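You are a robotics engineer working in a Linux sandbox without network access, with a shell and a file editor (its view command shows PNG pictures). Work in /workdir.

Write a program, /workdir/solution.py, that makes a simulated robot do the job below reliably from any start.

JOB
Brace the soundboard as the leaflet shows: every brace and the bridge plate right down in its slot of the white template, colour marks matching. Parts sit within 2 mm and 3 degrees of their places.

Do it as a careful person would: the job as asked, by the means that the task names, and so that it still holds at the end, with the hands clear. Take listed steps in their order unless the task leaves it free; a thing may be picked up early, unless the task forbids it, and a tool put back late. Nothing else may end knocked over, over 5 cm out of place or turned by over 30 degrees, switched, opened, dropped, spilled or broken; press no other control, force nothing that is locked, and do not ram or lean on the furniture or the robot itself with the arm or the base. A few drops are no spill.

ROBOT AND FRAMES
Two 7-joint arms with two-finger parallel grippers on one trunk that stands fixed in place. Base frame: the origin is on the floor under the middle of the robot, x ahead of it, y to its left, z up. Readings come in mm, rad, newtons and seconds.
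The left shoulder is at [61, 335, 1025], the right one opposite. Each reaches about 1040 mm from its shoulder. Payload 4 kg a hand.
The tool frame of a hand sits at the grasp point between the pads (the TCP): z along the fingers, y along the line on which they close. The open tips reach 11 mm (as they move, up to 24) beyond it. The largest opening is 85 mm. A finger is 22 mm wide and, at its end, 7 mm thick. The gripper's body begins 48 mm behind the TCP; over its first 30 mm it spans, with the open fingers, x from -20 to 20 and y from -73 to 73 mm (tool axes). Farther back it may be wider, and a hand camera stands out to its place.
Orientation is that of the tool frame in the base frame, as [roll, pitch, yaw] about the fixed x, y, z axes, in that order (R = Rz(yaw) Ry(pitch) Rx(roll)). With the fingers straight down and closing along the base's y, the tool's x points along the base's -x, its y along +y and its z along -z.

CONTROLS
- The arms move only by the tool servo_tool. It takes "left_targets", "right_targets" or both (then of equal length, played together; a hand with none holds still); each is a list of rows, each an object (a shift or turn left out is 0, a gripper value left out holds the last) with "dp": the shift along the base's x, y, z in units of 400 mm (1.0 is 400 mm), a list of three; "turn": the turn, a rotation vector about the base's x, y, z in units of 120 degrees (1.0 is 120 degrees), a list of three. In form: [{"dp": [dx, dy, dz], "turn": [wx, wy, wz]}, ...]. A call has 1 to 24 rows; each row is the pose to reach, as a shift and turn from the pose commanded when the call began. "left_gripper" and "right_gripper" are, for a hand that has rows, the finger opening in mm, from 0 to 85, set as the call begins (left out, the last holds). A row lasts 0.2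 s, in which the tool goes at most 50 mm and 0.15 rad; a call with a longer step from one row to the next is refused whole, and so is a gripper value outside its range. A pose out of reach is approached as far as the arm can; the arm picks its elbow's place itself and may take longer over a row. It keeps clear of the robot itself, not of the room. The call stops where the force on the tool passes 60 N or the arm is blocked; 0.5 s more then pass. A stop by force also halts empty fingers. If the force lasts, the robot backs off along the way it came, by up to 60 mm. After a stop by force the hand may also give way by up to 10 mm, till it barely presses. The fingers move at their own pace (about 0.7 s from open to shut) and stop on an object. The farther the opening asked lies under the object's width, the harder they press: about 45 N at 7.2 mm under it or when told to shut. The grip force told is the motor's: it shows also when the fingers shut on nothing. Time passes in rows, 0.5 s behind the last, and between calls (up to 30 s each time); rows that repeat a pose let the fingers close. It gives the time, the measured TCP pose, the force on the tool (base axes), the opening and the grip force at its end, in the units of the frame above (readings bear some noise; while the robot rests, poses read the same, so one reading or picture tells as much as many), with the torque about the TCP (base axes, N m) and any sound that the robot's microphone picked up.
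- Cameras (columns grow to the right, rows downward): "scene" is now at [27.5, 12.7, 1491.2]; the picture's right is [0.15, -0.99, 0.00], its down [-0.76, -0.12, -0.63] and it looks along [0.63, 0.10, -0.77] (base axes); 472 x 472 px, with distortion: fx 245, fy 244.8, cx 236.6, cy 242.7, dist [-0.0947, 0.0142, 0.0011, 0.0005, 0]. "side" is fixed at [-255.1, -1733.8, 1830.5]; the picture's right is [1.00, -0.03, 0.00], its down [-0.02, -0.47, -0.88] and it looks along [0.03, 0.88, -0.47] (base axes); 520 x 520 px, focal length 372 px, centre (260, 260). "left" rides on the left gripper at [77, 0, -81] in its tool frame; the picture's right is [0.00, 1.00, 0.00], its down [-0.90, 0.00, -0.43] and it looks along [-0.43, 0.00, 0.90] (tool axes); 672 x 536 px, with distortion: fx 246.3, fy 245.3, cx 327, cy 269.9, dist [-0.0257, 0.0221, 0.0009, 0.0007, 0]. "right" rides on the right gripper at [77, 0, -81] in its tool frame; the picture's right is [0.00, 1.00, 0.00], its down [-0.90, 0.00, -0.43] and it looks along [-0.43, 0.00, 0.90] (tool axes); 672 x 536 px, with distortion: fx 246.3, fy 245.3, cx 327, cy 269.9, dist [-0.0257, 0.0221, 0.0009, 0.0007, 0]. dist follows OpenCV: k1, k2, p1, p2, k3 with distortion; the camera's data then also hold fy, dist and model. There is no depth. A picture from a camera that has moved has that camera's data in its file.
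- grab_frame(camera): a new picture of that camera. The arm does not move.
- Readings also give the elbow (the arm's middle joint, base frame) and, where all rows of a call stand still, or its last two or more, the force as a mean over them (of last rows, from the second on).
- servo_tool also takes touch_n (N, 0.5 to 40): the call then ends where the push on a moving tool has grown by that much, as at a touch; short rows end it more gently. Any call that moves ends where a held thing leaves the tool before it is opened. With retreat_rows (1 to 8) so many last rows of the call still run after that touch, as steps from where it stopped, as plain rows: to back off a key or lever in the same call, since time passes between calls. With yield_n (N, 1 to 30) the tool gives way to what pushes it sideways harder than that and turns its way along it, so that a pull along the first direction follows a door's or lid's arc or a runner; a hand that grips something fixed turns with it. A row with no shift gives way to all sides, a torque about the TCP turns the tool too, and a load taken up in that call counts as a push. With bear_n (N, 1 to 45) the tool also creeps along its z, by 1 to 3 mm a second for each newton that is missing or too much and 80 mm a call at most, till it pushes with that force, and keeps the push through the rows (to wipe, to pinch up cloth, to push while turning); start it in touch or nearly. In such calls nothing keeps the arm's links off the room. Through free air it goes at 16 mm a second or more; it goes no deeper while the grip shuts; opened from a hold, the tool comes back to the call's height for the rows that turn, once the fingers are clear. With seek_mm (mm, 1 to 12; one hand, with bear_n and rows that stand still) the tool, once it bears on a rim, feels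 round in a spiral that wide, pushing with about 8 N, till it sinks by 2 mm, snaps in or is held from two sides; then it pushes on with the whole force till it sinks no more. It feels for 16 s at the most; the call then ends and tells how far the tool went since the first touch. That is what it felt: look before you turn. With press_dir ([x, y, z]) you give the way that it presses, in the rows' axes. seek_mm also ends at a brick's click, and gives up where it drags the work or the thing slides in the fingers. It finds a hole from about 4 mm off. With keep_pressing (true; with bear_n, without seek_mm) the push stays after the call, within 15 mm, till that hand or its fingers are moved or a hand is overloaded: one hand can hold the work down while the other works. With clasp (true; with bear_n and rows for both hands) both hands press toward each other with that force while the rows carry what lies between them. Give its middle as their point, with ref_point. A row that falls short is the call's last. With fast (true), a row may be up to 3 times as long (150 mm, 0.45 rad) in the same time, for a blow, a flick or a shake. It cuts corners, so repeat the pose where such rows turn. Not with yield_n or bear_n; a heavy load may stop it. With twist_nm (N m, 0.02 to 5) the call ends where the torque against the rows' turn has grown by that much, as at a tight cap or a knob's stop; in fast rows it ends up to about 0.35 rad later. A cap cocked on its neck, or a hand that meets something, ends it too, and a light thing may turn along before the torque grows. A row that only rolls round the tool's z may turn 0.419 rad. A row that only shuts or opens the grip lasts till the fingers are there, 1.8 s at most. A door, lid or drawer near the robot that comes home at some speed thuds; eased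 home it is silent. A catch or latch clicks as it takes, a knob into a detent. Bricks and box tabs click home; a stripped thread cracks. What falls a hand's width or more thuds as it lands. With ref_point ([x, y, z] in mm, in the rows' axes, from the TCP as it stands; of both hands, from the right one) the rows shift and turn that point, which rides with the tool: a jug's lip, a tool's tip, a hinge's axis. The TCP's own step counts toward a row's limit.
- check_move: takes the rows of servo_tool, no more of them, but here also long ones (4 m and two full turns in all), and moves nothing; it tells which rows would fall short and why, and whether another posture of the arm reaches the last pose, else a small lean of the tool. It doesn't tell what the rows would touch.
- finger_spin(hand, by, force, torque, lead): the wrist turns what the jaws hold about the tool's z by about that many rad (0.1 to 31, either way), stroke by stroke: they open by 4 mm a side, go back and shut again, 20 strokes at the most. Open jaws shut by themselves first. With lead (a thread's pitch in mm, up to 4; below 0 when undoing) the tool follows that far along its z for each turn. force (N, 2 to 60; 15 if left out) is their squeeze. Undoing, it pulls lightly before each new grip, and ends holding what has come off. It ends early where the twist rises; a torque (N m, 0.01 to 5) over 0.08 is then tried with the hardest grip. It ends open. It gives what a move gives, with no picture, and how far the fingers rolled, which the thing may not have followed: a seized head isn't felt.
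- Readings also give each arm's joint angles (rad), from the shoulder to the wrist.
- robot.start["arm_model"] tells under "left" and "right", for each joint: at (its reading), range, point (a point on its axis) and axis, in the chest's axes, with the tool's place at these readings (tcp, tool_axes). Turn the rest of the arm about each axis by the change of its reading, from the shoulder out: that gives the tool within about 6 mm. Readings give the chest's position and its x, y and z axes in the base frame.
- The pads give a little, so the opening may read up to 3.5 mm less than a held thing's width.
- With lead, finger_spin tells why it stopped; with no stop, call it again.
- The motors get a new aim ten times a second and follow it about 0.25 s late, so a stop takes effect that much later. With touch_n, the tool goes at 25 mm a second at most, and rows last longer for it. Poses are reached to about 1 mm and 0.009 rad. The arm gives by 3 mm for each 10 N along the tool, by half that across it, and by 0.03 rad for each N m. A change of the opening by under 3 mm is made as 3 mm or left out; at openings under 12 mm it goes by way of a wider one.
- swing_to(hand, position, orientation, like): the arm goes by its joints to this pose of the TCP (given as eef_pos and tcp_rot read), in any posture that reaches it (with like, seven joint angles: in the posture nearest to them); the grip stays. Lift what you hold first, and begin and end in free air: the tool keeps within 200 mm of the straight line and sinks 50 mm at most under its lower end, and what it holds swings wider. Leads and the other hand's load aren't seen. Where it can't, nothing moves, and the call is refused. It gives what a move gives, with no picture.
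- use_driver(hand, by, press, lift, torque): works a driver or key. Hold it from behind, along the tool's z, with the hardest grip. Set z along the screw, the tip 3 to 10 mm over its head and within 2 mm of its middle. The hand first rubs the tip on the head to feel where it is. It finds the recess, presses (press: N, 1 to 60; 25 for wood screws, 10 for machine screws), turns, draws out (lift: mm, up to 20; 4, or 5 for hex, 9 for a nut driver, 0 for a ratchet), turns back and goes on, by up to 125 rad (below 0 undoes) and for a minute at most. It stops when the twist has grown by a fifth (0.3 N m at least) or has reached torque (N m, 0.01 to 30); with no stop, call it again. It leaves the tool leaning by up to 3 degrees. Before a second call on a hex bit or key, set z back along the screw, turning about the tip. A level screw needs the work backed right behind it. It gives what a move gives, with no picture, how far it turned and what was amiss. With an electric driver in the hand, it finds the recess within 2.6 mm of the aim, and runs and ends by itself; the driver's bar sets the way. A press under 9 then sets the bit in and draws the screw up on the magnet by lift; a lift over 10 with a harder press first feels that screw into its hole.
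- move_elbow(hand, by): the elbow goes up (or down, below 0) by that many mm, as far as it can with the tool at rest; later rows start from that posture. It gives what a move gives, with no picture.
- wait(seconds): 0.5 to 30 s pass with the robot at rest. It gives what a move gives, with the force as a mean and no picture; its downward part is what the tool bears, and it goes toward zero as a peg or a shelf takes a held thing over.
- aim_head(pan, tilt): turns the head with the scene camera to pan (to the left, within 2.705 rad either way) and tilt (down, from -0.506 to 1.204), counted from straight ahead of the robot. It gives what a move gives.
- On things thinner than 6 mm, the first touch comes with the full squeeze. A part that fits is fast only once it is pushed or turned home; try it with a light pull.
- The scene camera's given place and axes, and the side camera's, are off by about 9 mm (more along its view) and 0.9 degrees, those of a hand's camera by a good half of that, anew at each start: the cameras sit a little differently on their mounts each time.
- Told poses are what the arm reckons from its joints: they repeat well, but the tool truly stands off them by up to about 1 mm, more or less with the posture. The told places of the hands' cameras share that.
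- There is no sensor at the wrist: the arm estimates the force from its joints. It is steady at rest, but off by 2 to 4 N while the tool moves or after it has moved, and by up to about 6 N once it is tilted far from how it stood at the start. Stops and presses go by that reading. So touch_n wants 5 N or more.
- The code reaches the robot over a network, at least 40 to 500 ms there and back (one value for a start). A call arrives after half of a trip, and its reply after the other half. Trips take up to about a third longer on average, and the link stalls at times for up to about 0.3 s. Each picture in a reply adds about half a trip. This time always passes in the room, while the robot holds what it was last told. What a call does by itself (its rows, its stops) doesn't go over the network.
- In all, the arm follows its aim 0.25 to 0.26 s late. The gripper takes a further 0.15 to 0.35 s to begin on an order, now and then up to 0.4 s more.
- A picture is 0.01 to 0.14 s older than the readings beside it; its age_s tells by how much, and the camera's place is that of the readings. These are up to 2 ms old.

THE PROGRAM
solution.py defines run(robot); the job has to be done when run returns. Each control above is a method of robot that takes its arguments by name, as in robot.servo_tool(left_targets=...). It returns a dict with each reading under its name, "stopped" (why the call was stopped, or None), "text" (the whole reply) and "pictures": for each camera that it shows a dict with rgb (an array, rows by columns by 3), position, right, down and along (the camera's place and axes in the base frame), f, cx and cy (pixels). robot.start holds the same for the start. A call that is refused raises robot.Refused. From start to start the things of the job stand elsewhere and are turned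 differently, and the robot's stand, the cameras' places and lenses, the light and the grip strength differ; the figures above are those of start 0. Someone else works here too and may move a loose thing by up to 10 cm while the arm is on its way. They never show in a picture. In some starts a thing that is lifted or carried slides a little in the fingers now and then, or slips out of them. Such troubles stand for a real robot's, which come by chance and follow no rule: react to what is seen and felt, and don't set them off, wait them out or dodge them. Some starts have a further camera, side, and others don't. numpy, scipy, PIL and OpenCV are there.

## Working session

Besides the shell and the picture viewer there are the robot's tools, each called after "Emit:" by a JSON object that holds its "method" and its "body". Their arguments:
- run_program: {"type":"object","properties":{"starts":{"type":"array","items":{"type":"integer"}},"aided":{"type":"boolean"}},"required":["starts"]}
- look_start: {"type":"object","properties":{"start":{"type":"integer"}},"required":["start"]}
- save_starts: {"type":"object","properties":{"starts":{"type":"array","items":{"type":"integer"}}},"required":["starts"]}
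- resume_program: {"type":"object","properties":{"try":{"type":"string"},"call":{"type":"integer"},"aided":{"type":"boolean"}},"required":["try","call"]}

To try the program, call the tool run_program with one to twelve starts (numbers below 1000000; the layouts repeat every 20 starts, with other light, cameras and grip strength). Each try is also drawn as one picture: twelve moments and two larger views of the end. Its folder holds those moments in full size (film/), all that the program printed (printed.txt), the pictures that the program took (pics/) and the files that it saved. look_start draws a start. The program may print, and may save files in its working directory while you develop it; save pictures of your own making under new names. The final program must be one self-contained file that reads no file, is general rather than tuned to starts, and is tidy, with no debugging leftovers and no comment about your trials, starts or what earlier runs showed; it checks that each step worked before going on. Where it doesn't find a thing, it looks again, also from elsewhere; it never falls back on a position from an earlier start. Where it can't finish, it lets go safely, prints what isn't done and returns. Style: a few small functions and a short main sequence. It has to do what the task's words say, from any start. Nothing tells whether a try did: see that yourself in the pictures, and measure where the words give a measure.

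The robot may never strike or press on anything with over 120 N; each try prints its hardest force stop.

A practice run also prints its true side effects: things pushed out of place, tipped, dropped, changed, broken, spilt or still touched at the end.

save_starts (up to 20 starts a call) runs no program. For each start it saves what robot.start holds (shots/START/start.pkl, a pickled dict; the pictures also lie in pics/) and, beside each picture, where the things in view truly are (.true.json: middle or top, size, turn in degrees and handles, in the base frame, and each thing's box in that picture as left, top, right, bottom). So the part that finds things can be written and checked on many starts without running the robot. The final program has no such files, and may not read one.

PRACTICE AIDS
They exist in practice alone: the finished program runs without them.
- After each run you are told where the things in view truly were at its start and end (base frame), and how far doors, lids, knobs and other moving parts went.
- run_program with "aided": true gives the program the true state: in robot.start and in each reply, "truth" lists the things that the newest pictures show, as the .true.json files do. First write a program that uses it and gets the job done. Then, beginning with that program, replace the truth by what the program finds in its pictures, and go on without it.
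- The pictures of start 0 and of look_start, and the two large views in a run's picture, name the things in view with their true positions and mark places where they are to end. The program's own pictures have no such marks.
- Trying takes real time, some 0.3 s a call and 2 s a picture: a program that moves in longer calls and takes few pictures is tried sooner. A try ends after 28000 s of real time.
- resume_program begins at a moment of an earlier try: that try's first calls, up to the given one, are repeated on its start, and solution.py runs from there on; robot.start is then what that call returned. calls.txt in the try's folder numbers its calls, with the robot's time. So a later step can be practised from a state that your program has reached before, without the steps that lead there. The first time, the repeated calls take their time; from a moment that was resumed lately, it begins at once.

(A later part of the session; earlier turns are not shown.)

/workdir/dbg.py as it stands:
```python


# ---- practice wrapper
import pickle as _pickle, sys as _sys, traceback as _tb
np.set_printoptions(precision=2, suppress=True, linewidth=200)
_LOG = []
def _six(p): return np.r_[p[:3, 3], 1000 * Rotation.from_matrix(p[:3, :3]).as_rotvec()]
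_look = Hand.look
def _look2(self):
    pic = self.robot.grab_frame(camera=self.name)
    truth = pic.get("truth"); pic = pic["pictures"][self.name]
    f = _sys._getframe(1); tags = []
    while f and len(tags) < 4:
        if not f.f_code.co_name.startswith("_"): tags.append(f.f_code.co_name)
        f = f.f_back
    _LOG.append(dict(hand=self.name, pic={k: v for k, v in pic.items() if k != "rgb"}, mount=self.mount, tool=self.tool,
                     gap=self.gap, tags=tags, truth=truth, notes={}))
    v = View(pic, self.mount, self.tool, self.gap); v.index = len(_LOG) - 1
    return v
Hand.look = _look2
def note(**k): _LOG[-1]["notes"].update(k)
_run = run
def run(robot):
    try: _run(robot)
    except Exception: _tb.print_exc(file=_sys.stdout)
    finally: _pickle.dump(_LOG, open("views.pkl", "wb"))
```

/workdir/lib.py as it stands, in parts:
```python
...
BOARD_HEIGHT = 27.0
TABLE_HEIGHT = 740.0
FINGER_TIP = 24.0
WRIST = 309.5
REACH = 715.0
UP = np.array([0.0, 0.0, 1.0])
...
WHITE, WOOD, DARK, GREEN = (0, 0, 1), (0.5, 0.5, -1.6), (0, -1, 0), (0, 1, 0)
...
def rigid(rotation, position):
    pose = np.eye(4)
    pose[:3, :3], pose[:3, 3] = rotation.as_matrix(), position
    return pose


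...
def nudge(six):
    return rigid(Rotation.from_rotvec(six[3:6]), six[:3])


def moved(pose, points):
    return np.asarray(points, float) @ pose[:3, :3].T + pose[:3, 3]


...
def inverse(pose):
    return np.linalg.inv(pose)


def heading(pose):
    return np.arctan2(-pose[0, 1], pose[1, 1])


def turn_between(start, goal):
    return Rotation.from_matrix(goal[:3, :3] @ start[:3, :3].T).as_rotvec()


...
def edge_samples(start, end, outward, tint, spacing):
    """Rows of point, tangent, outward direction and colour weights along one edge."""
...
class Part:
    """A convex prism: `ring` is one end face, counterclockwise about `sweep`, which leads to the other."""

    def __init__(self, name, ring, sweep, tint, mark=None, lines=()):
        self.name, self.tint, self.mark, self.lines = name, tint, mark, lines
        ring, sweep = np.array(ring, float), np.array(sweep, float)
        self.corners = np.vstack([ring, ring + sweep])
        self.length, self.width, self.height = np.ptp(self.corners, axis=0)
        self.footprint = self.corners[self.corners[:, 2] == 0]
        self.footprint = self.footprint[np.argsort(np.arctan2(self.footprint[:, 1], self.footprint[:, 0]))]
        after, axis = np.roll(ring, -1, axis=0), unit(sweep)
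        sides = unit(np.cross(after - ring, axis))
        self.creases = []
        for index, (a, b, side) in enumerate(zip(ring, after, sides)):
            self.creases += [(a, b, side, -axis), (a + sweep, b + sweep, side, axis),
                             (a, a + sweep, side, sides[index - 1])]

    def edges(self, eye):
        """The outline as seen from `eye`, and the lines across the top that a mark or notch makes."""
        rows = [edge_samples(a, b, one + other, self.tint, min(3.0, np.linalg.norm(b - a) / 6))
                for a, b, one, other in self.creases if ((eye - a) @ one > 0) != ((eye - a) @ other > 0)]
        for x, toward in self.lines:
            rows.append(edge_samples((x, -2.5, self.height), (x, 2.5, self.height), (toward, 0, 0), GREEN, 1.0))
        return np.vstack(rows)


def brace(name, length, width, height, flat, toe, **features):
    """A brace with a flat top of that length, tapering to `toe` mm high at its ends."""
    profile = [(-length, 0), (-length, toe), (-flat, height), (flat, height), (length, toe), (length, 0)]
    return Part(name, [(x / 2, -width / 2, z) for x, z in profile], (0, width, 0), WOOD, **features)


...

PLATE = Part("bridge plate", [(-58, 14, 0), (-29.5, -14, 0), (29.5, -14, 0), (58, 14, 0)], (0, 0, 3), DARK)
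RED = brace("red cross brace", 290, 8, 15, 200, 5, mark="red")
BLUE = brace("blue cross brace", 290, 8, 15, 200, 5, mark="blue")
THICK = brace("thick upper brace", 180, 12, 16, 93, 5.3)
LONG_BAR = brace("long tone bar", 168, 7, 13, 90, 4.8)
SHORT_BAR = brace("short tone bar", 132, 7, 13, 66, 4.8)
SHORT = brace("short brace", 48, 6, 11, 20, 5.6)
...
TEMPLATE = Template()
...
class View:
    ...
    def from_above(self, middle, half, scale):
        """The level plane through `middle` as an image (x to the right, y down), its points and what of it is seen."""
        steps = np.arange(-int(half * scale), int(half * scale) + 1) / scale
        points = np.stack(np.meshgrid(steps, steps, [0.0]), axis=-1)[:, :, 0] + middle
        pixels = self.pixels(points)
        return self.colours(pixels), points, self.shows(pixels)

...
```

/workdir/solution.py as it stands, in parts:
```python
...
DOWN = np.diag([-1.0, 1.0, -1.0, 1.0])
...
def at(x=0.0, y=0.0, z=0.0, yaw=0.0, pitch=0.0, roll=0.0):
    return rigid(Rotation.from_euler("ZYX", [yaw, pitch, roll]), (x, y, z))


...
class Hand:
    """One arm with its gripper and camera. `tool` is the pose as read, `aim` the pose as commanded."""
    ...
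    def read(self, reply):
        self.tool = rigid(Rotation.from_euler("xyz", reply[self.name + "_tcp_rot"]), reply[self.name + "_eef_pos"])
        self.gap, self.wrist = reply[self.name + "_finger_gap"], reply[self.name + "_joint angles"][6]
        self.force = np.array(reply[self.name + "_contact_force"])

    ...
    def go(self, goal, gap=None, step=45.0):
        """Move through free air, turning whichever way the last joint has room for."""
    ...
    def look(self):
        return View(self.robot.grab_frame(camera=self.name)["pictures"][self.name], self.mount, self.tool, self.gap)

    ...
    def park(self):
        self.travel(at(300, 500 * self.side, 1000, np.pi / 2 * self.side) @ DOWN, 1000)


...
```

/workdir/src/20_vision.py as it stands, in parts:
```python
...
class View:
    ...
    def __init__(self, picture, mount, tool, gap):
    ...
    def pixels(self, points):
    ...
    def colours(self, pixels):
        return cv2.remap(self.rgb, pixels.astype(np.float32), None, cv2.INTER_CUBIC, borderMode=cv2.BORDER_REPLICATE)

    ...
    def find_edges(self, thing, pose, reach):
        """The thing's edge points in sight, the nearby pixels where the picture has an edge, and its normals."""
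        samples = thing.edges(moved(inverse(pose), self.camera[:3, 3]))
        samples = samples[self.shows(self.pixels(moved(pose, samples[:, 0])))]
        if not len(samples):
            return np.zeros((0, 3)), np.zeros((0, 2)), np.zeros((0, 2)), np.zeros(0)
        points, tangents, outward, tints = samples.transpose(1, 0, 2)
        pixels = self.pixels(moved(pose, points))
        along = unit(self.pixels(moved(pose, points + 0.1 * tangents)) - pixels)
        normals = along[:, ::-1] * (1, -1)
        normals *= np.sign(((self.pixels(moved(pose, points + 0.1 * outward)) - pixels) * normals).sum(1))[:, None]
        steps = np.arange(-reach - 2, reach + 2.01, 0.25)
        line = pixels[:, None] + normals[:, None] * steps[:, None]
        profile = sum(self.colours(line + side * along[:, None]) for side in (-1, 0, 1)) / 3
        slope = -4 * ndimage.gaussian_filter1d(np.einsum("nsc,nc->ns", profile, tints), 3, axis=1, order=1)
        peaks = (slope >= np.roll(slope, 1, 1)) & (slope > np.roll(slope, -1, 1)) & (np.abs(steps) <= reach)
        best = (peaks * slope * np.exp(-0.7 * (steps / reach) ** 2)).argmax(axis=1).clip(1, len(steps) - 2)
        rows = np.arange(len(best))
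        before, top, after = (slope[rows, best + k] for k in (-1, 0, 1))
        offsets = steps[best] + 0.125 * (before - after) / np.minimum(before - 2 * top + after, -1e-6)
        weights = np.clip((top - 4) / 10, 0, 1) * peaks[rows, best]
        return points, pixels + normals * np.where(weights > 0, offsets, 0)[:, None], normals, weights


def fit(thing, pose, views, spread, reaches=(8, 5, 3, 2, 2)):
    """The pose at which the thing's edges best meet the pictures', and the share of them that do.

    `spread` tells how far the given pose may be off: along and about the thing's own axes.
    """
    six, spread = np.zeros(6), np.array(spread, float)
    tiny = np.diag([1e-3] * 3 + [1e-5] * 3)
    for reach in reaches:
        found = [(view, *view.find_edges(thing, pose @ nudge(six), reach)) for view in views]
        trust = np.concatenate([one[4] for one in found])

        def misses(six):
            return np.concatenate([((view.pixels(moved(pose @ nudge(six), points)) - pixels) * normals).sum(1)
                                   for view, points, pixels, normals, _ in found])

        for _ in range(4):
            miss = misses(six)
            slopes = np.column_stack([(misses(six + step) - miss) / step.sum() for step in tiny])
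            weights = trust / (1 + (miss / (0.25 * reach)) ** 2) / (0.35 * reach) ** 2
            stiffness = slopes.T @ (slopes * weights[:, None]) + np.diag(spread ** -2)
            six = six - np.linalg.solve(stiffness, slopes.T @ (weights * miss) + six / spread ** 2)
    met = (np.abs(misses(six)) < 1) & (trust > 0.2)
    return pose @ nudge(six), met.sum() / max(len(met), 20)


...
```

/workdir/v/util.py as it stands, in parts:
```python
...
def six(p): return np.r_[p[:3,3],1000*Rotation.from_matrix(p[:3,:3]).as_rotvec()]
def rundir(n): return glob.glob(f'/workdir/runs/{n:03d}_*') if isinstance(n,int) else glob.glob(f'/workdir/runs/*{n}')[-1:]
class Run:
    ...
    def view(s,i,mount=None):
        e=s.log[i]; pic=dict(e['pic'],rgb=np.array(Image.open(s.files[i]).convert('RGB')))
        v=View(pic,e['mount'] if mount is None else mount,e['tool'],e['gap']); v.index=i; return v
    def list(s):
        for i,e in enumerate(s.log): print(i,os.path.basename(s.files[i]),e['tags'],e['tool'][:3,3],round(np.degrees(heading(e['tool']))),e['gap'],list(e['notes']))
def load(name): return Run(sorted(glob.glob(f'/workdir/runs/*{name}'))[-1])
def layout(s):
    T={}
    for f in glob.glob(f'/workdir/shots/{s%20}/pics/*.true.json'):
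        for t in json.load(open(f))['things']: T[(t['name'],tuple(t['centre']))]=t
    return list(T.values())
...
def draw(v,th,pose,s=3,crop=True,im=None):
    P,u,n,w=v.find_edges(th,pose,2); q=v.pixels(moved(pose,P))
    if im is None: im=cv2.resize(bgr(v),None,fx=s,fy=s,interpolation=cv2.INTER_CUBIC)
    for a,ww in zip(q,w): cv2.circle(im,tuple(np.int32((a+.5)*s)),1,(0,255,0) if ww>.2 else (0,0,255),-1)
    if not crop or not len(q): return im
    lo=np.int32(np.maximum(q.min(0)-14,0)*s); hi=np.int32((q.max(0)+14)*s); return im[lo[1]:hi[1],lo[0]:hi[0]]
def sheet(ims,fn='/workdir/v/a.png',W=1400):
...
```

View /workdir/v/a.png

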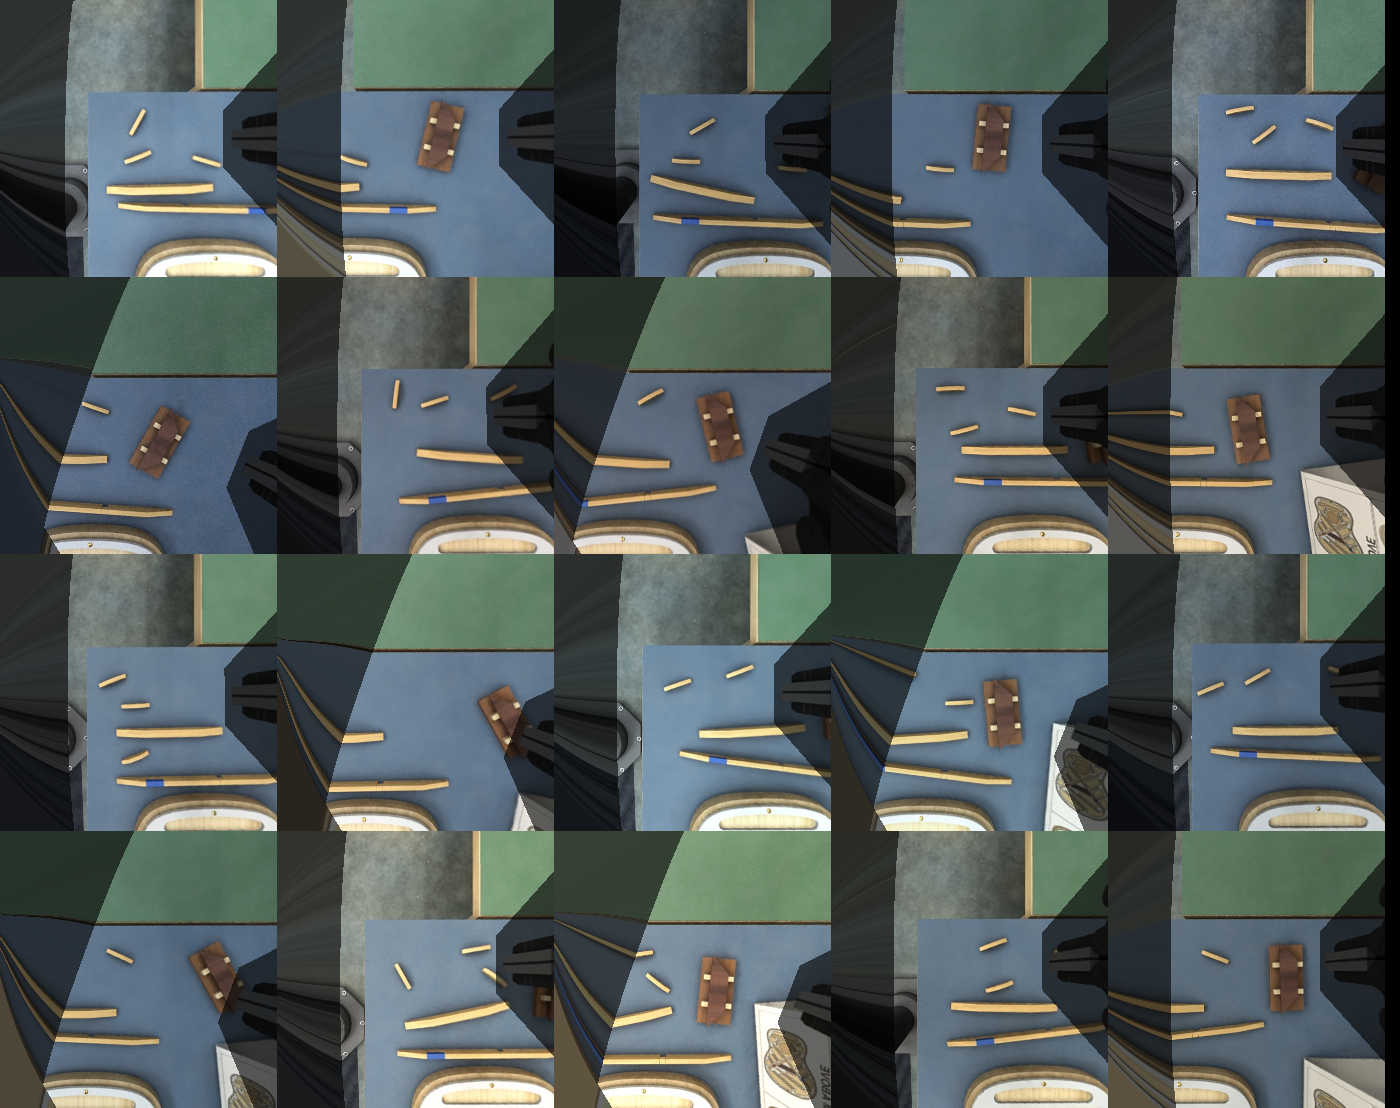

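```bash
cd /workdir && sed -i 's/^WHITE, WOOD, DARK, GREEN = .*/WHITE, WOOD, DARK, GREEN = (0, 0, 1), (0.5, 0.5, -1.4), (0.7, -2, 0.7), (0, 1, 0)/' src/10_geometry.py && cat > src/30_detect.py <<'E'


def disc(diameter):
    return cv2.getStructuringElement(cv2.MORPH_ELLIPSE, (int(diameter) | 1,) * 2)


def likely_pixels(image, part, scale):
    """Where a top view has the look of this part: dark red-brown, or a narrow strip of wood or blue paint."""
    red, green, blue = cv2.GaussianBlur(image, (0, 0), 0.8 * scale).transpose(2, 0, 1)
    if part is PLATE:
        brown = (red > 1.15 * green) & (red > 1.2 * blue) & (green < 135)
        return cv2.morphologyEx(cv2.morphologyEx(np.uint8(brown), cv2.MORPH_CLOSE, disc(5 * scale)),
                                cv2.MORPH_OPEN, disc(9 * scale))
    yellow = (red + green) / 2 - blue
    ridge = cv2.morphologyEx(yellow, cv2.MORPH_TOPHAT, disc(28 * scale))
    strip = (ridge > 13) & (yellow > 0.2 * blue) & (red > 0.4 * cv2.dilate(red, disc(14 * scale)))
    paint = (-yellow > 0.41 * blue) & (blue > 90)
    return cv2.morphologyEx(np.uint8(strip | paint), cv2.MORPH_OPEN, disc(2.5 * scale))


def outlines_like(part, view, middle, half, board):
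    """Rough poses of the things around `middle` that have this part's size."""
    scale = 0.8
    image, points, seen = view.from_above(middle + UP * 0.6 * part.height, half, scale)
    mask = likely_pixels(image, part, scale) * seen
    eye = view.camera[:3, 3]
    for level in (0, -BOARD_HEIGHT):
        rim = moved(board, np.c_[TEMPLATE.rim * 1.06, np.full(len(TEMPLATE.rim), level)])
        rim = eye + (rim - eye) * (points[0, 0, 2] - eye[2]) / (rim[:, 2:] - eye[2])
        cv2.fillPoly(mask, [np.int32((rim - points[0, 0])[:, :2] * scale)], 0)
    labels, count = ndimage.label(cv2.morphologyEx(mask, cv2.MORPH_CLOSE, disc(5 * scale)))
    for label in range(1, count + 1):
        spots = points[labels == label][:, :2]
        if len(spots) < 60:
            continue
        axes = np.linalg.svd(spots - spots.mean(axis=0), full_matrices=False)[2]
        low, high = np.percentile(spots @ axes.T, [0.5, 99.5], axis=0)
        yield (low + high) / 2 @ axes, np.arctan2(axes[0, 1], axes[0, 0]), high - low
E
cat src/*.py > lib.py
cat > v/t8.py <<'E'
from util import *
ims=[]
for d in rundir(7):
    r=Run(d); I=[i for i,e in enumerate(r.log) if e['tags'][0]=='run']
    for i in I[1:]:
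        v=r.view(i); im,P,seen=v.from_above(np.r_[v.camera[:2,3]+(20,0),748],230,.8)
        m=likely_pixels(im,SHORT,.8)*seen; m2=likely_pixels(im,PLATE,.8)*seen
        o=im[...,::-1]*.5; o[m2>0]=(255,0,255); o[m>0]=(0,255,255); ims.append(cv2.resize(o[:,70:],None,fx=.66,fy=.66,interpolation=cv2.INTER_AREA))
sheet(ims)
E
python v/t8.py
```

```text
(no output)
```

View /workdir/v/a.png

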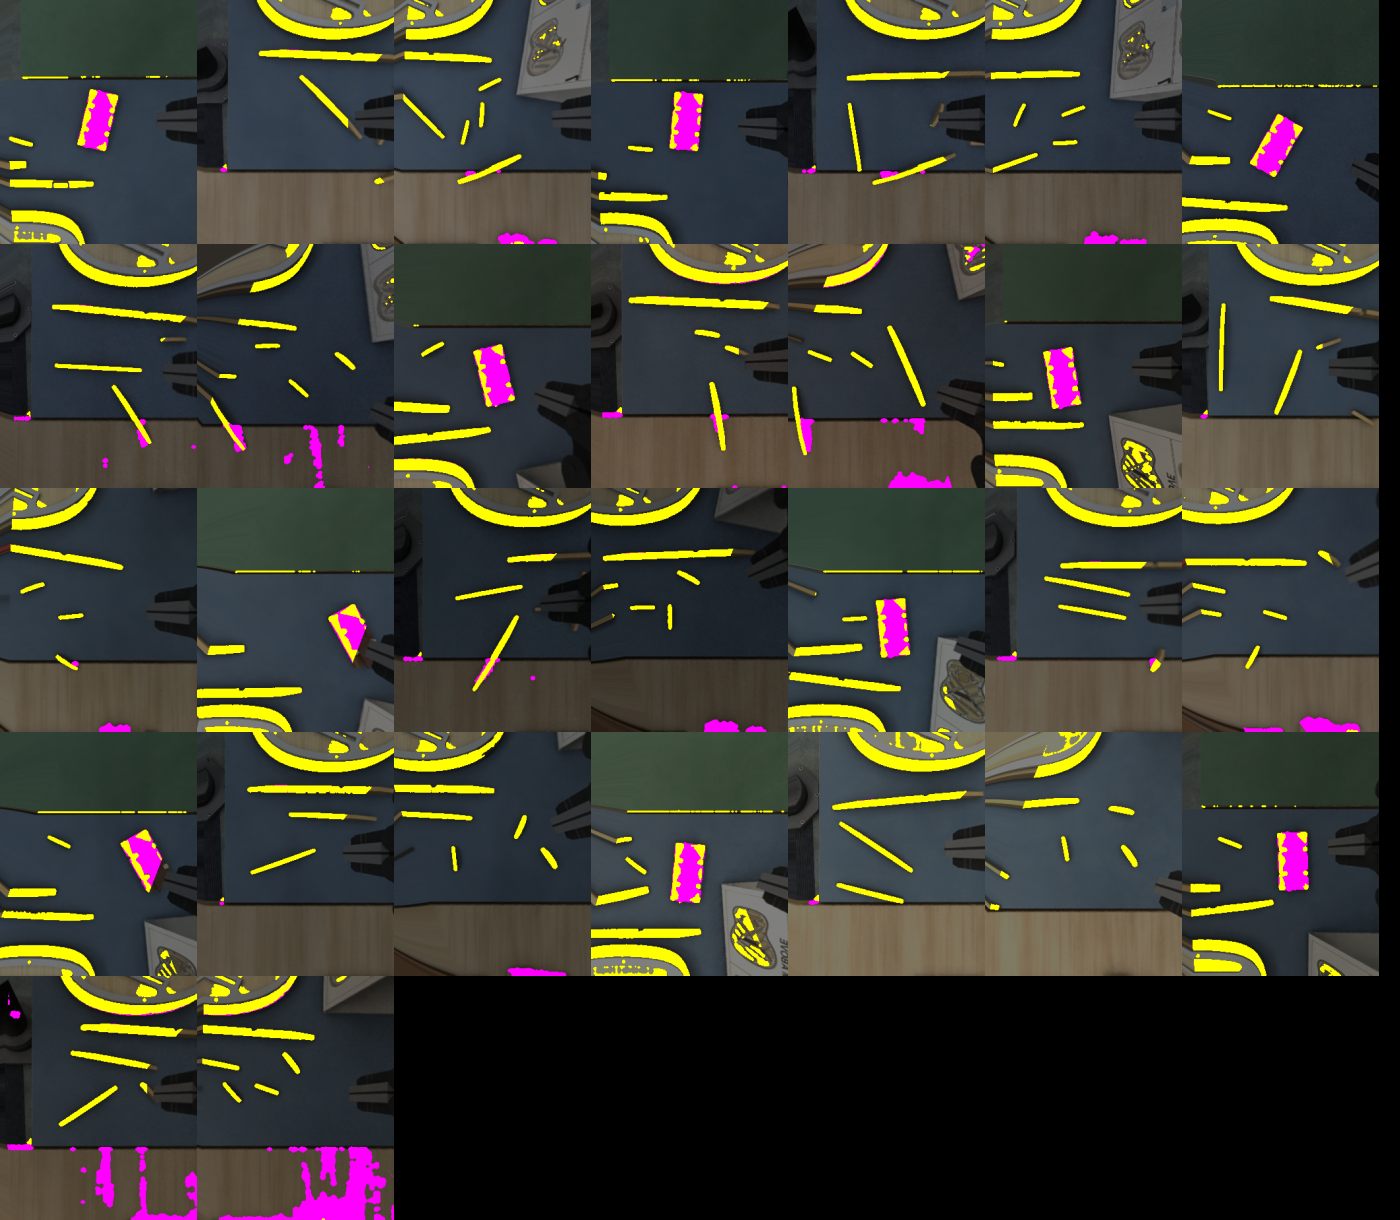

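```bash
cd /workdir && cat > v/t9.py <<'E'
from util import *
N=None
for d in rundir(7)[:3]:
    r=Run(d)
    for i,e in enumerate(r.log[:9]):
        p=e['pic']; told=rigid(Rotation.from_matrix(np.column_stack([p['right'],p['down'],p['along']])),p['position'])
        M=inverse(e['tool'])@told
        if N is None: N=rigid(Rotation.from_matrix(np.column_stack([(0,1,0),(-.9012,0,-.4334),(-.4334,0,.9012)])),(77,0,-81))
        print(e['hand'],M[:3,3],1000*turn_between(N,M),p['age_s'])
E
python v/t9.py
```

```text
right [ 76.71  -0.35 -82.03] [-1.86  4.86 -3.38] 0.026
right [ 75.58   0.56 -82.  ] [2.03 3.82 0.46] 0.04
right [ 77.04  -0.48 -81.7 ] [-1.08  2.47 -1.59] 0.044
right [ 77.51  -0.21 -81.41] [-0.11  1.72 -2.34] 0.039
right [ 77.24   1.15 -82.29] [0.78 5.41 1.75] 0.031
right [ 76.86   0.37 -81.65] [ 0.82  4.62 -0.11] 0.031
right [ 76.09  -0.24 -81.48] [-1.14  4.64 -2.56] 0.048
right [ 76.81  -0.22 -81.32] [-3.41  2.07 -1.57] 0.041
left [ 76.12   1.11 -81.27] [ 3.63  4.4  -0.29] 0.043
right [ 75.82  -0.38 -81.5 ] [ 0.04  5.25 -1.85] 0.101
right [ 75.67   0.31 -81.7 ] [ 0.59  5.16 -0.  ] 0.096
right [ 77.65  -0.98 -81.28] [-1.61  1.07 -0.97] 0.111
right [ 78.11   0.71 -81.46] [1.47 1.42 0.95] 0.116
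right [ 76.36   1.5  -82.21] [0.99 5.67 0.75] 0.111
right [ 76.3    0.53 -81.9 ] [0.94 5.46 0.21] 0.101
right [ 76.07  -0.6  -81.6 ] [-1.02  4.76 -0.53] 0.108
right [ 76.3   -0.85 -81.6 ] [-1.22  3.89  0.64] 0.111
left [ 75.73   0.66 -80.9 ] [-1.22  4.64  0.48] 0.103
right [ 77.9   -0.52 -82.09] [-3.28  3.9  -4.8 ] 0.038
right [ 78.23  -0.5  -81.19] [ 0.21 -1.36 -0.47] 0.027
right [ 76.86   0.11 -81.55] [-0.18  3.6  -2.76] 0.027
right [ 76.96  -0.25 -81.5 ] [ 1.4   3.69 -0.02] 0.026
right [ 76.75  -1.09 -81.14] [ 0.39  1.47 -0.21] 0.036
right [ 77.37  -0.52 -81.65] [ 1.12  2.97 -1.78] 0.015
right [ 77.31   0.91 -81.46] [2.83 5.66 1.54] 0.031
right [ 77.21   0.35 -81.13] [ 0.17  2.21 -4.36] 0.028
left [ 77.85  -0.75 -80.97] [-0.57  5.36 -2.41] 0.023
```

```bash
cd /workdir && cat > x_settle.py <<'E'

def run(robot):
    left, right = Hand(robot, "left"), Hand(robot, "right")
    left.park()
    N = rigid(Rotation.from_matrix(np.column_stack([(0,1,0),(-.9012,0,-.4334),(-.4334,0,.9012)])),(77,0,-81))
    for goal in (at(550, -20, 850, -2.3), at(480, 80, 850, -0.8), at(480, 80, 830, -0.8), at(481, 81, 830, -0.79)):
        goal = goal @ DOWN
        right.go(goal); print("go", _six(inverse(goal) @ right.tool))
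        for k in range(2):
            v = right.look(); print(" cam", _six(inverse(goal) @ v.told @ inverse(N)))
            right.read(robot.wait(seconds=0.5 + 2 * k)); print(" wait", _six(inverse(goal) @ right.tool))
E
cat src/*.py x_settle.py dbg.py > solution.py; python -c "import solution"
```

```text
(no output)
```

Emit:
{"method": "run_program", "body": {"starts": [27]}}

```text
start 27: the program ran to its end; ended at 39 s after 22 calls; force stops 0; side effects: none; picture: runs/008_start27/film.png
truly, at the start (base frame, mm): red-marked cross brace middle [569.0, 243.0, 747.0], turned 4.0 degrees; blue-marked cross brace middle [612.0, -254.0, 747.0], turned 3.0 degrees; thick upper brace middle [462.0, -313.0, 748.0], turned 2.0 degrees; long tone bar middle [511.0, 390.0, 747.0], turned 168.0 degrees; short tone bar middle [515.0, 330.0, 747.0], turned 161.0 degrees; short brace middle [623.0, 289.0, 745.0], turned 24.0 degrees; short brace middle [738.0, 350.0, 745.0], turned 15.0 degrees; short brace middle [674.0, 342.0, 745.0], turned -78.0 degrees; short brace middle [507.0, -356.0, 745.0], turned -12.0 degrees; short brace middle [398.0, -358.0, 745.0], turned -51.0 degrees; short brace middle [671.0, -377.0, 745.0], turned 1.0 degrees; rosewood bridge plate middle [770.0, -368.0, 759.0], turned -7.0 degrees; spruce soundboard middle [552.0, -9.0, 754.0], turned -90.0 degrees; wing nut middle [557.0, 622.0, 759.0], turned -48.0 degrees; wing nut middle [602.0, 622.0, 759.0], turned -48.0 degrees; brass locating pin middle [650.0, 652.0, 766.0], turned -90.0 degrees
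truly, at the end (base frame, mm): red-marked cross brace middle [569.0, 243.0, 747.0], turned 4.0 degrees; blue-marked cross brace middle [612.0, -254.0, 747.0], turned 3.0 degrees; thick upper brace middle [462.0, -313.0, 748.0], turned 2.0 degrees; long tone bar middle [511.0, 390.0, 747.0], turned 168.0 degrees; short tone bar middle [515.0, 330.0, 747.0], turned 161.0 degrees; short brace middle [623.0, 289.0, 745.0], turned 24.0 degrees; short brace middle [738.0, 350.0, 745.0], turned 15.0 degrees; short brace middle [674.0, 342.0, 745.0], turned -78.0 degrees; short brace middle [507.0, -356.0, 745.0], turned -12.0 degrees; short brace middle [398.0, -358.0, 745.0], turned -51.0 degrees; short brace middle [671.0, -377.0, 745.0], turned 1.0 degrees; rosewood bridge plate middle [770.0, -368.0, 759.0], turned -7.0 degrees; spruce soundboard middle [552.0, -9.0, 754.0], turned -90.0 degrees; leaflet middle [849.0, 106.0, 873.0], turned -85.0 degrees; wing nut middle [557.0, 622.0, 759.0], turned -48.0 degrees; wing nut middle [557.0, 680.0, 759.0], turned -70.0 degrees
go [ 0.7   0.18 -0.4   0.41 -3.    0.59]
 cam [-0.25  0.64 -0.93 -1.73  0.91 -1.02]
 wait [ 0.34  0.23 -0.7  -1.6  -2.   -3.41]
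 cam [-0.52  0.81 -1.01 -1.64  1.11 -1.67]
 wait [ 0.34  0.23 -0.6  -1.6  -2.   -3.41]
go [-0.49  0.08 -0.3   0.59 -0.   -0.41]
 cam [-0.72 -1.17 -0.64 -0.19  3.33  1.9 ]
 wait [-0.35  0.08 -0.4   0.41  0.    2.59]
 cam [-0.78 -1.02 -0.74 -0.5   3.43  3.05]
 wait [-0.42  0.01 -0.4   0.41  0.    2.59]
go [-0.22 -0.63 -0.5   0.41  0.    2.59]
 cam [-0.77 -1.61 -0.62 -0.24  3.65  3.06]
 wait [-0.36 -0.77 -0.5   0.4   2.    2.59]
 cam [-0.77 -1.59 -0.72 -0.42  3.66  3.06]
 wait [-0.36 -0.77 -0.5   0.4   2.    2.59]
go [-0.22 -0.78 -0.2  -0.41  2.    3.59]
 cam [-0.68 -1.61 -0.3   0.1   3.87  4.38]
 wait [-0.36 -0.78 -0.4  -0.41 -0.    3.59]
 cam [-0.68 -1.59 -0.51 -0.18  3.84  4.43]
 wait [-0.36 -0.78 -0.3  -0.41 -0.    3.59]
```

```bash
cd /workdir && cat > v/t10.py <<'E'
from util import *
res={}
for d in rundir(7):
    r=Run(d); I=[i for i,e in enumerate(r.log) if e['tags'][0]=='run']
    for t in layout(r.start):
        for key,part,k in (('blue-m',BLUE,I[:2]),('red-m',RED,I[2:])):
            if not t['name'].startswith(key): continue
            V=[r.view(i) for i in k]; p,sh=fit(part,at(*t['centre'][:2],740,np.radians(t['yaw'])),V,(3,3,.2,.002,.002,.02),(5,3,2,2))
            v=min(V,key=lambda v:np.linalg.norm(v.camera[:3,3]-moved(p,(-87,0,0))))
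            x=np.arange(-120,-50,.1); h=np.interp(abs(x),[100,145],[15,5]); c=v.colours(v.pixels(moved(p,np.c_[x,0*x,h]))[None])[0]
            g=ndimage.gaussian_filter1d(c[:,1],8,order=1); print(key,round(sh,2),x[g.argmin()].round(1),x[g.argmax()].round(1),end=' | ')
    print()
E
python v/t10.py
```

```text
red-m 0.97 -96.5 -67.3 | blue-m 0.89 -96.4 -67.0 | 
red-m 0.98 -96.7 -67.4 | blue-m 0.93 -96.9 -67.6 | 
red-m 0.98 -96.5 -67.1 | blue-m 0.88 -96.6 -67.3 | 
red-m 0.98 -97.0 -67.9 | blue-m 0.93 -96.4 -67.3 | 
red-m 0.99 -96.3 -67.2 | blue-m 0.91 -96.7 -67.1 | 
red-m 0.95 -96.5 -67.2 | blue-m 0.77 -96.0 -67.2 | 
red-m 0.99 -96.3 -67.4 | blue-m 0.85 -96.1 -67.0 | 
red-m 0.98 -96.8 -67.5 | blue-m 0.91 -96.5 -67.4 | 
red-m 0.97 -96.8 -67.6 | blue-m 0.89 -96.0 -66.6 | 
red-m 0.98 -96.8 -67.6 | blue-m 0.89 -96.3 -67.2 | 
```

```bash
cd /workdir && python - <<'E'
s=open('src/10_geometry.py').read()
s=s.replace('''    def __init__(self, name, ring, sweep, tint, mark=None, lines=()):
        self.name, self.tint, self.mark, self.lines = name, tint, mark, lines
''','''    def __init__(self, name, ring, sweep, tint, bite, mark=None):
        self.name, self.tint, self.bite, self.mark = name, tint, bite, mark
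''')
s=s.replace('''`ring` is one end face, counterclockwise about `sweep`, which leads to the other."""''','''`ring` is one end face, counterclockwise about `sweep`, which leads to the other.

    The fingertips hold it `bite` above its foot; `mark` is the colour channel of its mark.
    """''')
s=s.replace('''the lines across the top that a mark or notch makes''','''the ends of the colour mark''')
s=s.replace('''        for x, toward in self.lines:
            rows.append(edge_samples((x, -2.5, self.height), (x, 2.5, self.height), (toward, 0, 0), GREEN, 1.0))
''','''        if self.mark is not None:
            rows += [edge_samples((x, -2.5, self.height), (x, 2.5, self.height), (toward, 0, 0), GREEN, 1.0)
                     for x, toward in zip(MARK, (1, -1))]
''')
s=s.replace("def brace(name, length, width, height, flat, toe, **features):","def brace(name, length, width, height, flat, toe, mark=None):")
s=s.replace("WOOD, **features)","WOOD, height / 2 - 0.3, mark)")
s=s.replace("(0, 0, 3), DARK)","(0, 0, 3), DARK, 0.0)").replace('mark="red"','mark=0').replace('mark="blue"','mark=2')
s=s.replace("FINGER_TIP = 24.0\n","MARK = (-96.6, -67.3)\nFINGER_TIP = 24.0\n")
open('src/10_geometry.py','w').write(s)

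s=open('src/20_vision.py').read()
s=s.replace('''        if not len(samples):
            return np.zeros((0, 3)), np.zeros((0, 2)), np.zeros((0, 2)), np.zeros(0)
''','''        if not len(samples):
            return np.zeros((0, 3)), np.zeros((0, 2)), np.zeros((0, 2)), np.zeros(0), np.zeros(0, bool)
''')
s=s.replace('''        return points, pixels + normals * np.where(weights > 0, offsets, 0)[:, None], normals, weights
''','''        pixels += normals * np.where(weights > 0, offsets, 0)[:, None]
        return points, pixels, normals, weights, np.abs(tangents[:, 0]) < 0.8
''')
s=s.replace('''"""The thing's edge points in sight, the nearby pixels where the picture has an edge, and its normals."""''','''"""For the thing's edge points in sight: the nearby pixels where the picture has an edge, the normals there,
        how clear the edge is and whether it runs across the thing."""''')
s=s.replace('''        trust = np.concatenate([one[4] for one in found])
''','''        trust, across = (np.concatenate([one[column] for one in found]) for column in (4, 5))
''').replace("for view, points, pixels, normals, _ in found","for view, points, pixels, normals, _, _ in found")
s=s.replace("    return pose @ nudge(six), met.sum() / max(len(met), 20)","    return pose @ nudge(six), min(met[group].sum() / max(group.sum(), 5) for group in (across, ~across))")
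s=s.replace('''and the share of them that do.
''','''and the share of them that do.
''')
open('src/20_vision.py','w').write(s)

s=open('src/30_detect.py').read()
s=s[:s.index("    labels, count = ndimage.label")]+'''    labels, count = ndimage.label(cv2.morphologyEx(mask, cv2.MORPH_CLOSE, disc(7 * scale)))
    cut_off = labels[~ndimage.binary_erosion(seen, iterations=3)]
    for label in np.setdiff1d(np.flatnonzero(np.bincount(labels.ravel()) > 100), np.r_[0, cut_off]):
        spots = points[labels == label][:, :2]
        axes = np.linalg.svd(spots - spots.mean(axis=0), full_matrices=False)[2]
        low, high = np.percentile(spots @ axes.T, [0.2, 99.8], axis=0)
        length, width = high - low
        slack = 40 if part is PLATE else 0
        if -8 - slack / 2 < length - part.length < 10 + slack and -3 < width - part.width < 18 + slack:
            yield at(*(low + high) / 2 @ axes, middle[2], np.arctan2(axes[0, 1], axes[0, 0]))


def shows_mark(part, pose, view):
    """Whether the part's colour mark is where it belongs at this pose."""
    if part.mark is None:
        return True
    spots = [(x, 0, part.height) for x in np.linspace(MARK[0] + 6, MARK[1] - 6, 5)]
    colour = view.colours(view.pixels(moved(pose, spots))[None])[0].mean(axis=0)
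    return colour[part.mark] > 1.45 * colour[1]


def spot(part, view, middle, half, board):
    """The poses of the parts of this kind that lie on the table around `middle`."""
    poses = []
    for rough in outlines_like(part, view, middle, half, board):
        guesses = [rough, rough @ at(yaw=np.pi)]
        if part is PLATE:
            guesses += [guess @ at(z=REST_HEIGHT) for guess in guesses]
        fits = [fit(part, guess, [view], (5, 5, 0.3, 0.002, 0.002, 0.05), (6, 4, 3, 2, 2))
                for guess in guesses if shows_mark(part, guess, view)]
        pose, share = max(fits, key=lambda one: one[1], default=(None, 0))
        if share > 0.5:
            poses.append(pose)
    return poses
'''
open('src/30_detect.py','w').write(s)
s=open('src/10_geometry.py').read()
s=s.replace("TABLE_HEIGHT = 740.0\n","TABLE_HEIGHT = 740.0\nREST_HEIGHT = 17.0\n")
open('src/10_geometry.py','w').write(s)
E
sed -i 's/P,u,n,w=v.find_edges/P,u,n,w,_=v.find_edges/' v/util.py
cat src/*.py > lib.py
cat >> v/util.py <<'E'
NAMES={'red-m':RED,'blue-m':BLUE,'thick':THICK,'long t':LONG_BAR,'short t':SHORT_BAR,'short b':SHORT,'rosew':PLATE}
def part_of(t):
    for k,p in NAMES.items():
        if t['name'].startswith(k): return p
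E
cat > v/t11.py <<'E'
from util import *
import time
for d in rundir(7):
    r=Run(d); I=[i for i,e in enumerate(r.log) if e['tags'][0]=='run']; B=[e['notes']['board'] for e in r.log if 'board' in e['notes']][-1]
    T=[t for t in layout(r.start) if part_of(t)]; hit=set(); out=[]; t0=time.time()
    for i in I:
        v=r.view(i)
        for part in NAMES.values():
            for p in spot(part,v,np.r_[v.camera[:2,3],740],330,B):
                k=min((k for k,t in enumerate(T) if part_of(t) is part),key=lambda k:np.linalg.norm(T[k]['centre'][:2]-p[:2,3]))
                e=np.linalg.norm(T[k]['centre'][:2]-p[:2,3]); hit.add(k)
                a=(np.degrees(heading(p))-T[k]['yaw']-90*(part is PLATE)+90)%180-90
                if e>2.5 or abs(a)>2 or part is PLATE: out.append((part.name,p[:3,3].round(),round(e,1),round(a,1),round(np.degrees(heading(p)))))
    print(r.start,round(time.time()-t0),[T[k]['name'][:8] for k in range(len(T)) if k not in hit],out)
E
python v/t11.py
```

```text
37 2 ['red-mark', 'blue-mar', 'long ton', 'short br', 'short br', 'rosewood'] [('short brace', array([ 386., -356.,  740.]), np.float64(2.7), np.float64(-1.4), 158), ('short brace', array([ 503., -351.,  740.]), np.float64(2.9), np.float64(-1.3), 16), ('short brace', array([774., 111., 740.]), np.float64(216.4), np.float64(0.1), 154)]
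25 2 ['red-mark', 'blue-mar', 'long ton', 'short to', 'rosewood'] [('short brace', array([ 510., -240.,  740.]), np.float64(0.8), np.float64(2.2), 7), ('short brace', array([716., 216., 740.]), np.float64(255.8), np.float64(-5.9), 153)]
26 2 ['red-mark', 'blue-mar', 'short to', 'rosewood'] [('short brace', array([945.,  82., 740.]), np.float64(319.8), np.float64(-77.2), 144)]
38 2 ['red-mark', 'blue-mar', 'thick up', 'long ton', 'rosewood'] [('short brace', array([652., 334., 740.]), np.float64(2.1), np.float64(2.0), 36)]
35 2 ['red-mark', 'blue-mar', 'thick up', 'rosewood'] [('short brace', array([ 382., -360.,  740.]), np.float64(2.8), np.float64(-0.8), 165)]
30 2 ['red-mark', 'blue-mar', 'short br', 'rosewood'] [('short brace', array([ 443., -310.,  740.]), np.float64(0.4), np.float64(-2.4), 157), ('short brace', array([639., 453., 740.]), np.float64(2.6), np.float64(-0.3), -2)]
20 2 ['red-mark', 'blue-mar', 'thick up', 'short to', 'short br', 'short br', 'short br', 'short br', 'short br', 'short br', 'rosewood'] []
32 2 ['red-mark', 'blue-mar', 'thick up', 'long ton', 'short br', 'short br', 'rosewood'] []
24 2 ['red-mark', 'blue-mar', 'thick up', 'short br', 'rosewood'] [('short brace', array([796., 307., 740.]), np.float64(3.1), np.float64(0.4), 12), ('short brace', array([811., 394., 740.]), np.float64(2.8), np.float64(0.9), 57)]
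21 2 ['red-mark', 'blue-mar', 'thick up', 'long ton', 'short br', 'rosewood'] [('short brace', array([ 505., -301.,  740.]), np.float64(2.5), np.float64(0.1), 21)]
```

```bash
cd /workdir && cat > v/t12.py <<'E'
from util import *
ims=[]
for d in rundir(7):
    r=Run(d); I=[i for i,e in enumerate(r.log) if e['tags'][0]=='run']; B=[e['notes']['board'] for e in r.log if 'board' in e['notes']][-1]
    v=r.view(I[1]); t=[t for t in layout(r.start) if part_of(t) is PLATE][0]
    R=list(outlines_like(PLATE,v,np.r_[v.camera[:2,3],740],330,B))
    g=at(*t['centre'][:2],757,np.radians(t['yaw']+90))
    p,sh=fit(PLATE,g,[v],(5,5,.3,.002,.002,.05),(6,4,3,2,2)); p2,sh2=fit(PLATE,g@at(yaw=np.pi),[v],(5,5,.3,.002,.002,.05),(6,4,3,2,2))
    print(r.start,[(x[:2,3],np.degrees(heading(x)).round()) for x in R],t['centre'],six(inverse(g)@p),round(sh,2),round(sh2,2)); ims.append(draw(v,PLATE,p))
r=load('007_start20'); I=[i for i,e in enumerate(r.log) if e['tags'][0]=='run']
for t in layout(0):
    if part_of(t) is SHORT:
        for i in I:
            v=r.view(i); g=at(*t['centre'][:2],740,np.radians(t['yaw'])); p,sh=fit(SHORT,g,[v],(5,5,.3,.002,.002,.05),(6,4,3,2,2))
            if sh>0: print(i,round(sh,2),six(inverse(g)@p)); ims.append(draw(v,SHORT,p))
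sheet(ims)
E
python v/t12.py
```

```text
37 [(array([ 651.1 , -390.83]), np.float64(103.0))] [648.0, -390.0, 759.0] [-1.6  -1.57  0.01 -0.    0.02  0.96] 0.25 0.0
25 [(array([ 598.15, -293.15]), np.float64(96.0))] [598.0, -293.0, 759.0] [-0.42  0.81 -0.01  0.01  0.    6.1 ] 0.18 0.0
26 [(array([ 714.33, -306.77]), np.float64(120.0))] [714.0, -309.0, 759.0] [ 1.74 -0.01  0.02 -0.03 -0.   -5.05] 0.2 0.0
38 [(array([ 709.76, -374.41]), np.float64(77.0))] [709.0, -376.0, 759.0] [ 1.08  0.71 -0.02  0.02  0.    4.77] 0.0 0.0
35 [(array([ 614.89, -362.45]), np.float64(81.0))] [614.0, -365.0, 759.0] [ 2.   -0.04  0.    0.   -0.   -6.78] 0.0 0.0
30 [] [840.0, -249.0, 759.0] [-2.18  0.27 -0.    0.   -0.01  3.66] 0.2 0.0
20 [(array([ 735.71, -265.5 ]), np.float64(85.0))] [735.0, -265.0, 759.0] [-1.48  0.51 -0.   -0.01  0.01 -3.96] 0.28 0.0
32 [] [822.0, -279.0, 759.0] [ 0.55 -0.88  0.   -0.01 -0.   -3.54] 0.3 0.0
24 [(array([ 720.26, -304.08]), np.float64(96.0))] [719.0, -306.0, 759.0] [ 2.28 -0.18  0.01 -0.04  0.01 11.43] 0.25 0.05
21 [(array([ 626.  , -266.21]), np.float64(89.0))] [626.0, -267.0, 759.0] [ 0.08  1.15 -0.02 -0.01  0.03  8.6 ] 0.31 0.0
14 1.0 [-0.91  0.26  0.    0.04  0.02 15.83]
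14 0.23 [-0.19 -0.2   0.04  0.14 -0.03 19.6 ]
13 0.42 [ 0.86 -0.69  0.    0.01  0.    0.1 ]
14 0.4 [-0.53  0.4   0.01  0.07 -0.01  7.59]
6 0.4 [ -0.62  -0.77   0.05   0.18  -0.02 -36.28]
7 0.34 [  0.05   1.82   0.04   0.17  -0.   -19.99]
6 0.4 [ -0.04  -0.77   0.03  -0.15  -0.07 -57.06]
7 0.4 [ 0.3  -1.34  0.    0.   -0.   -2.64]
```

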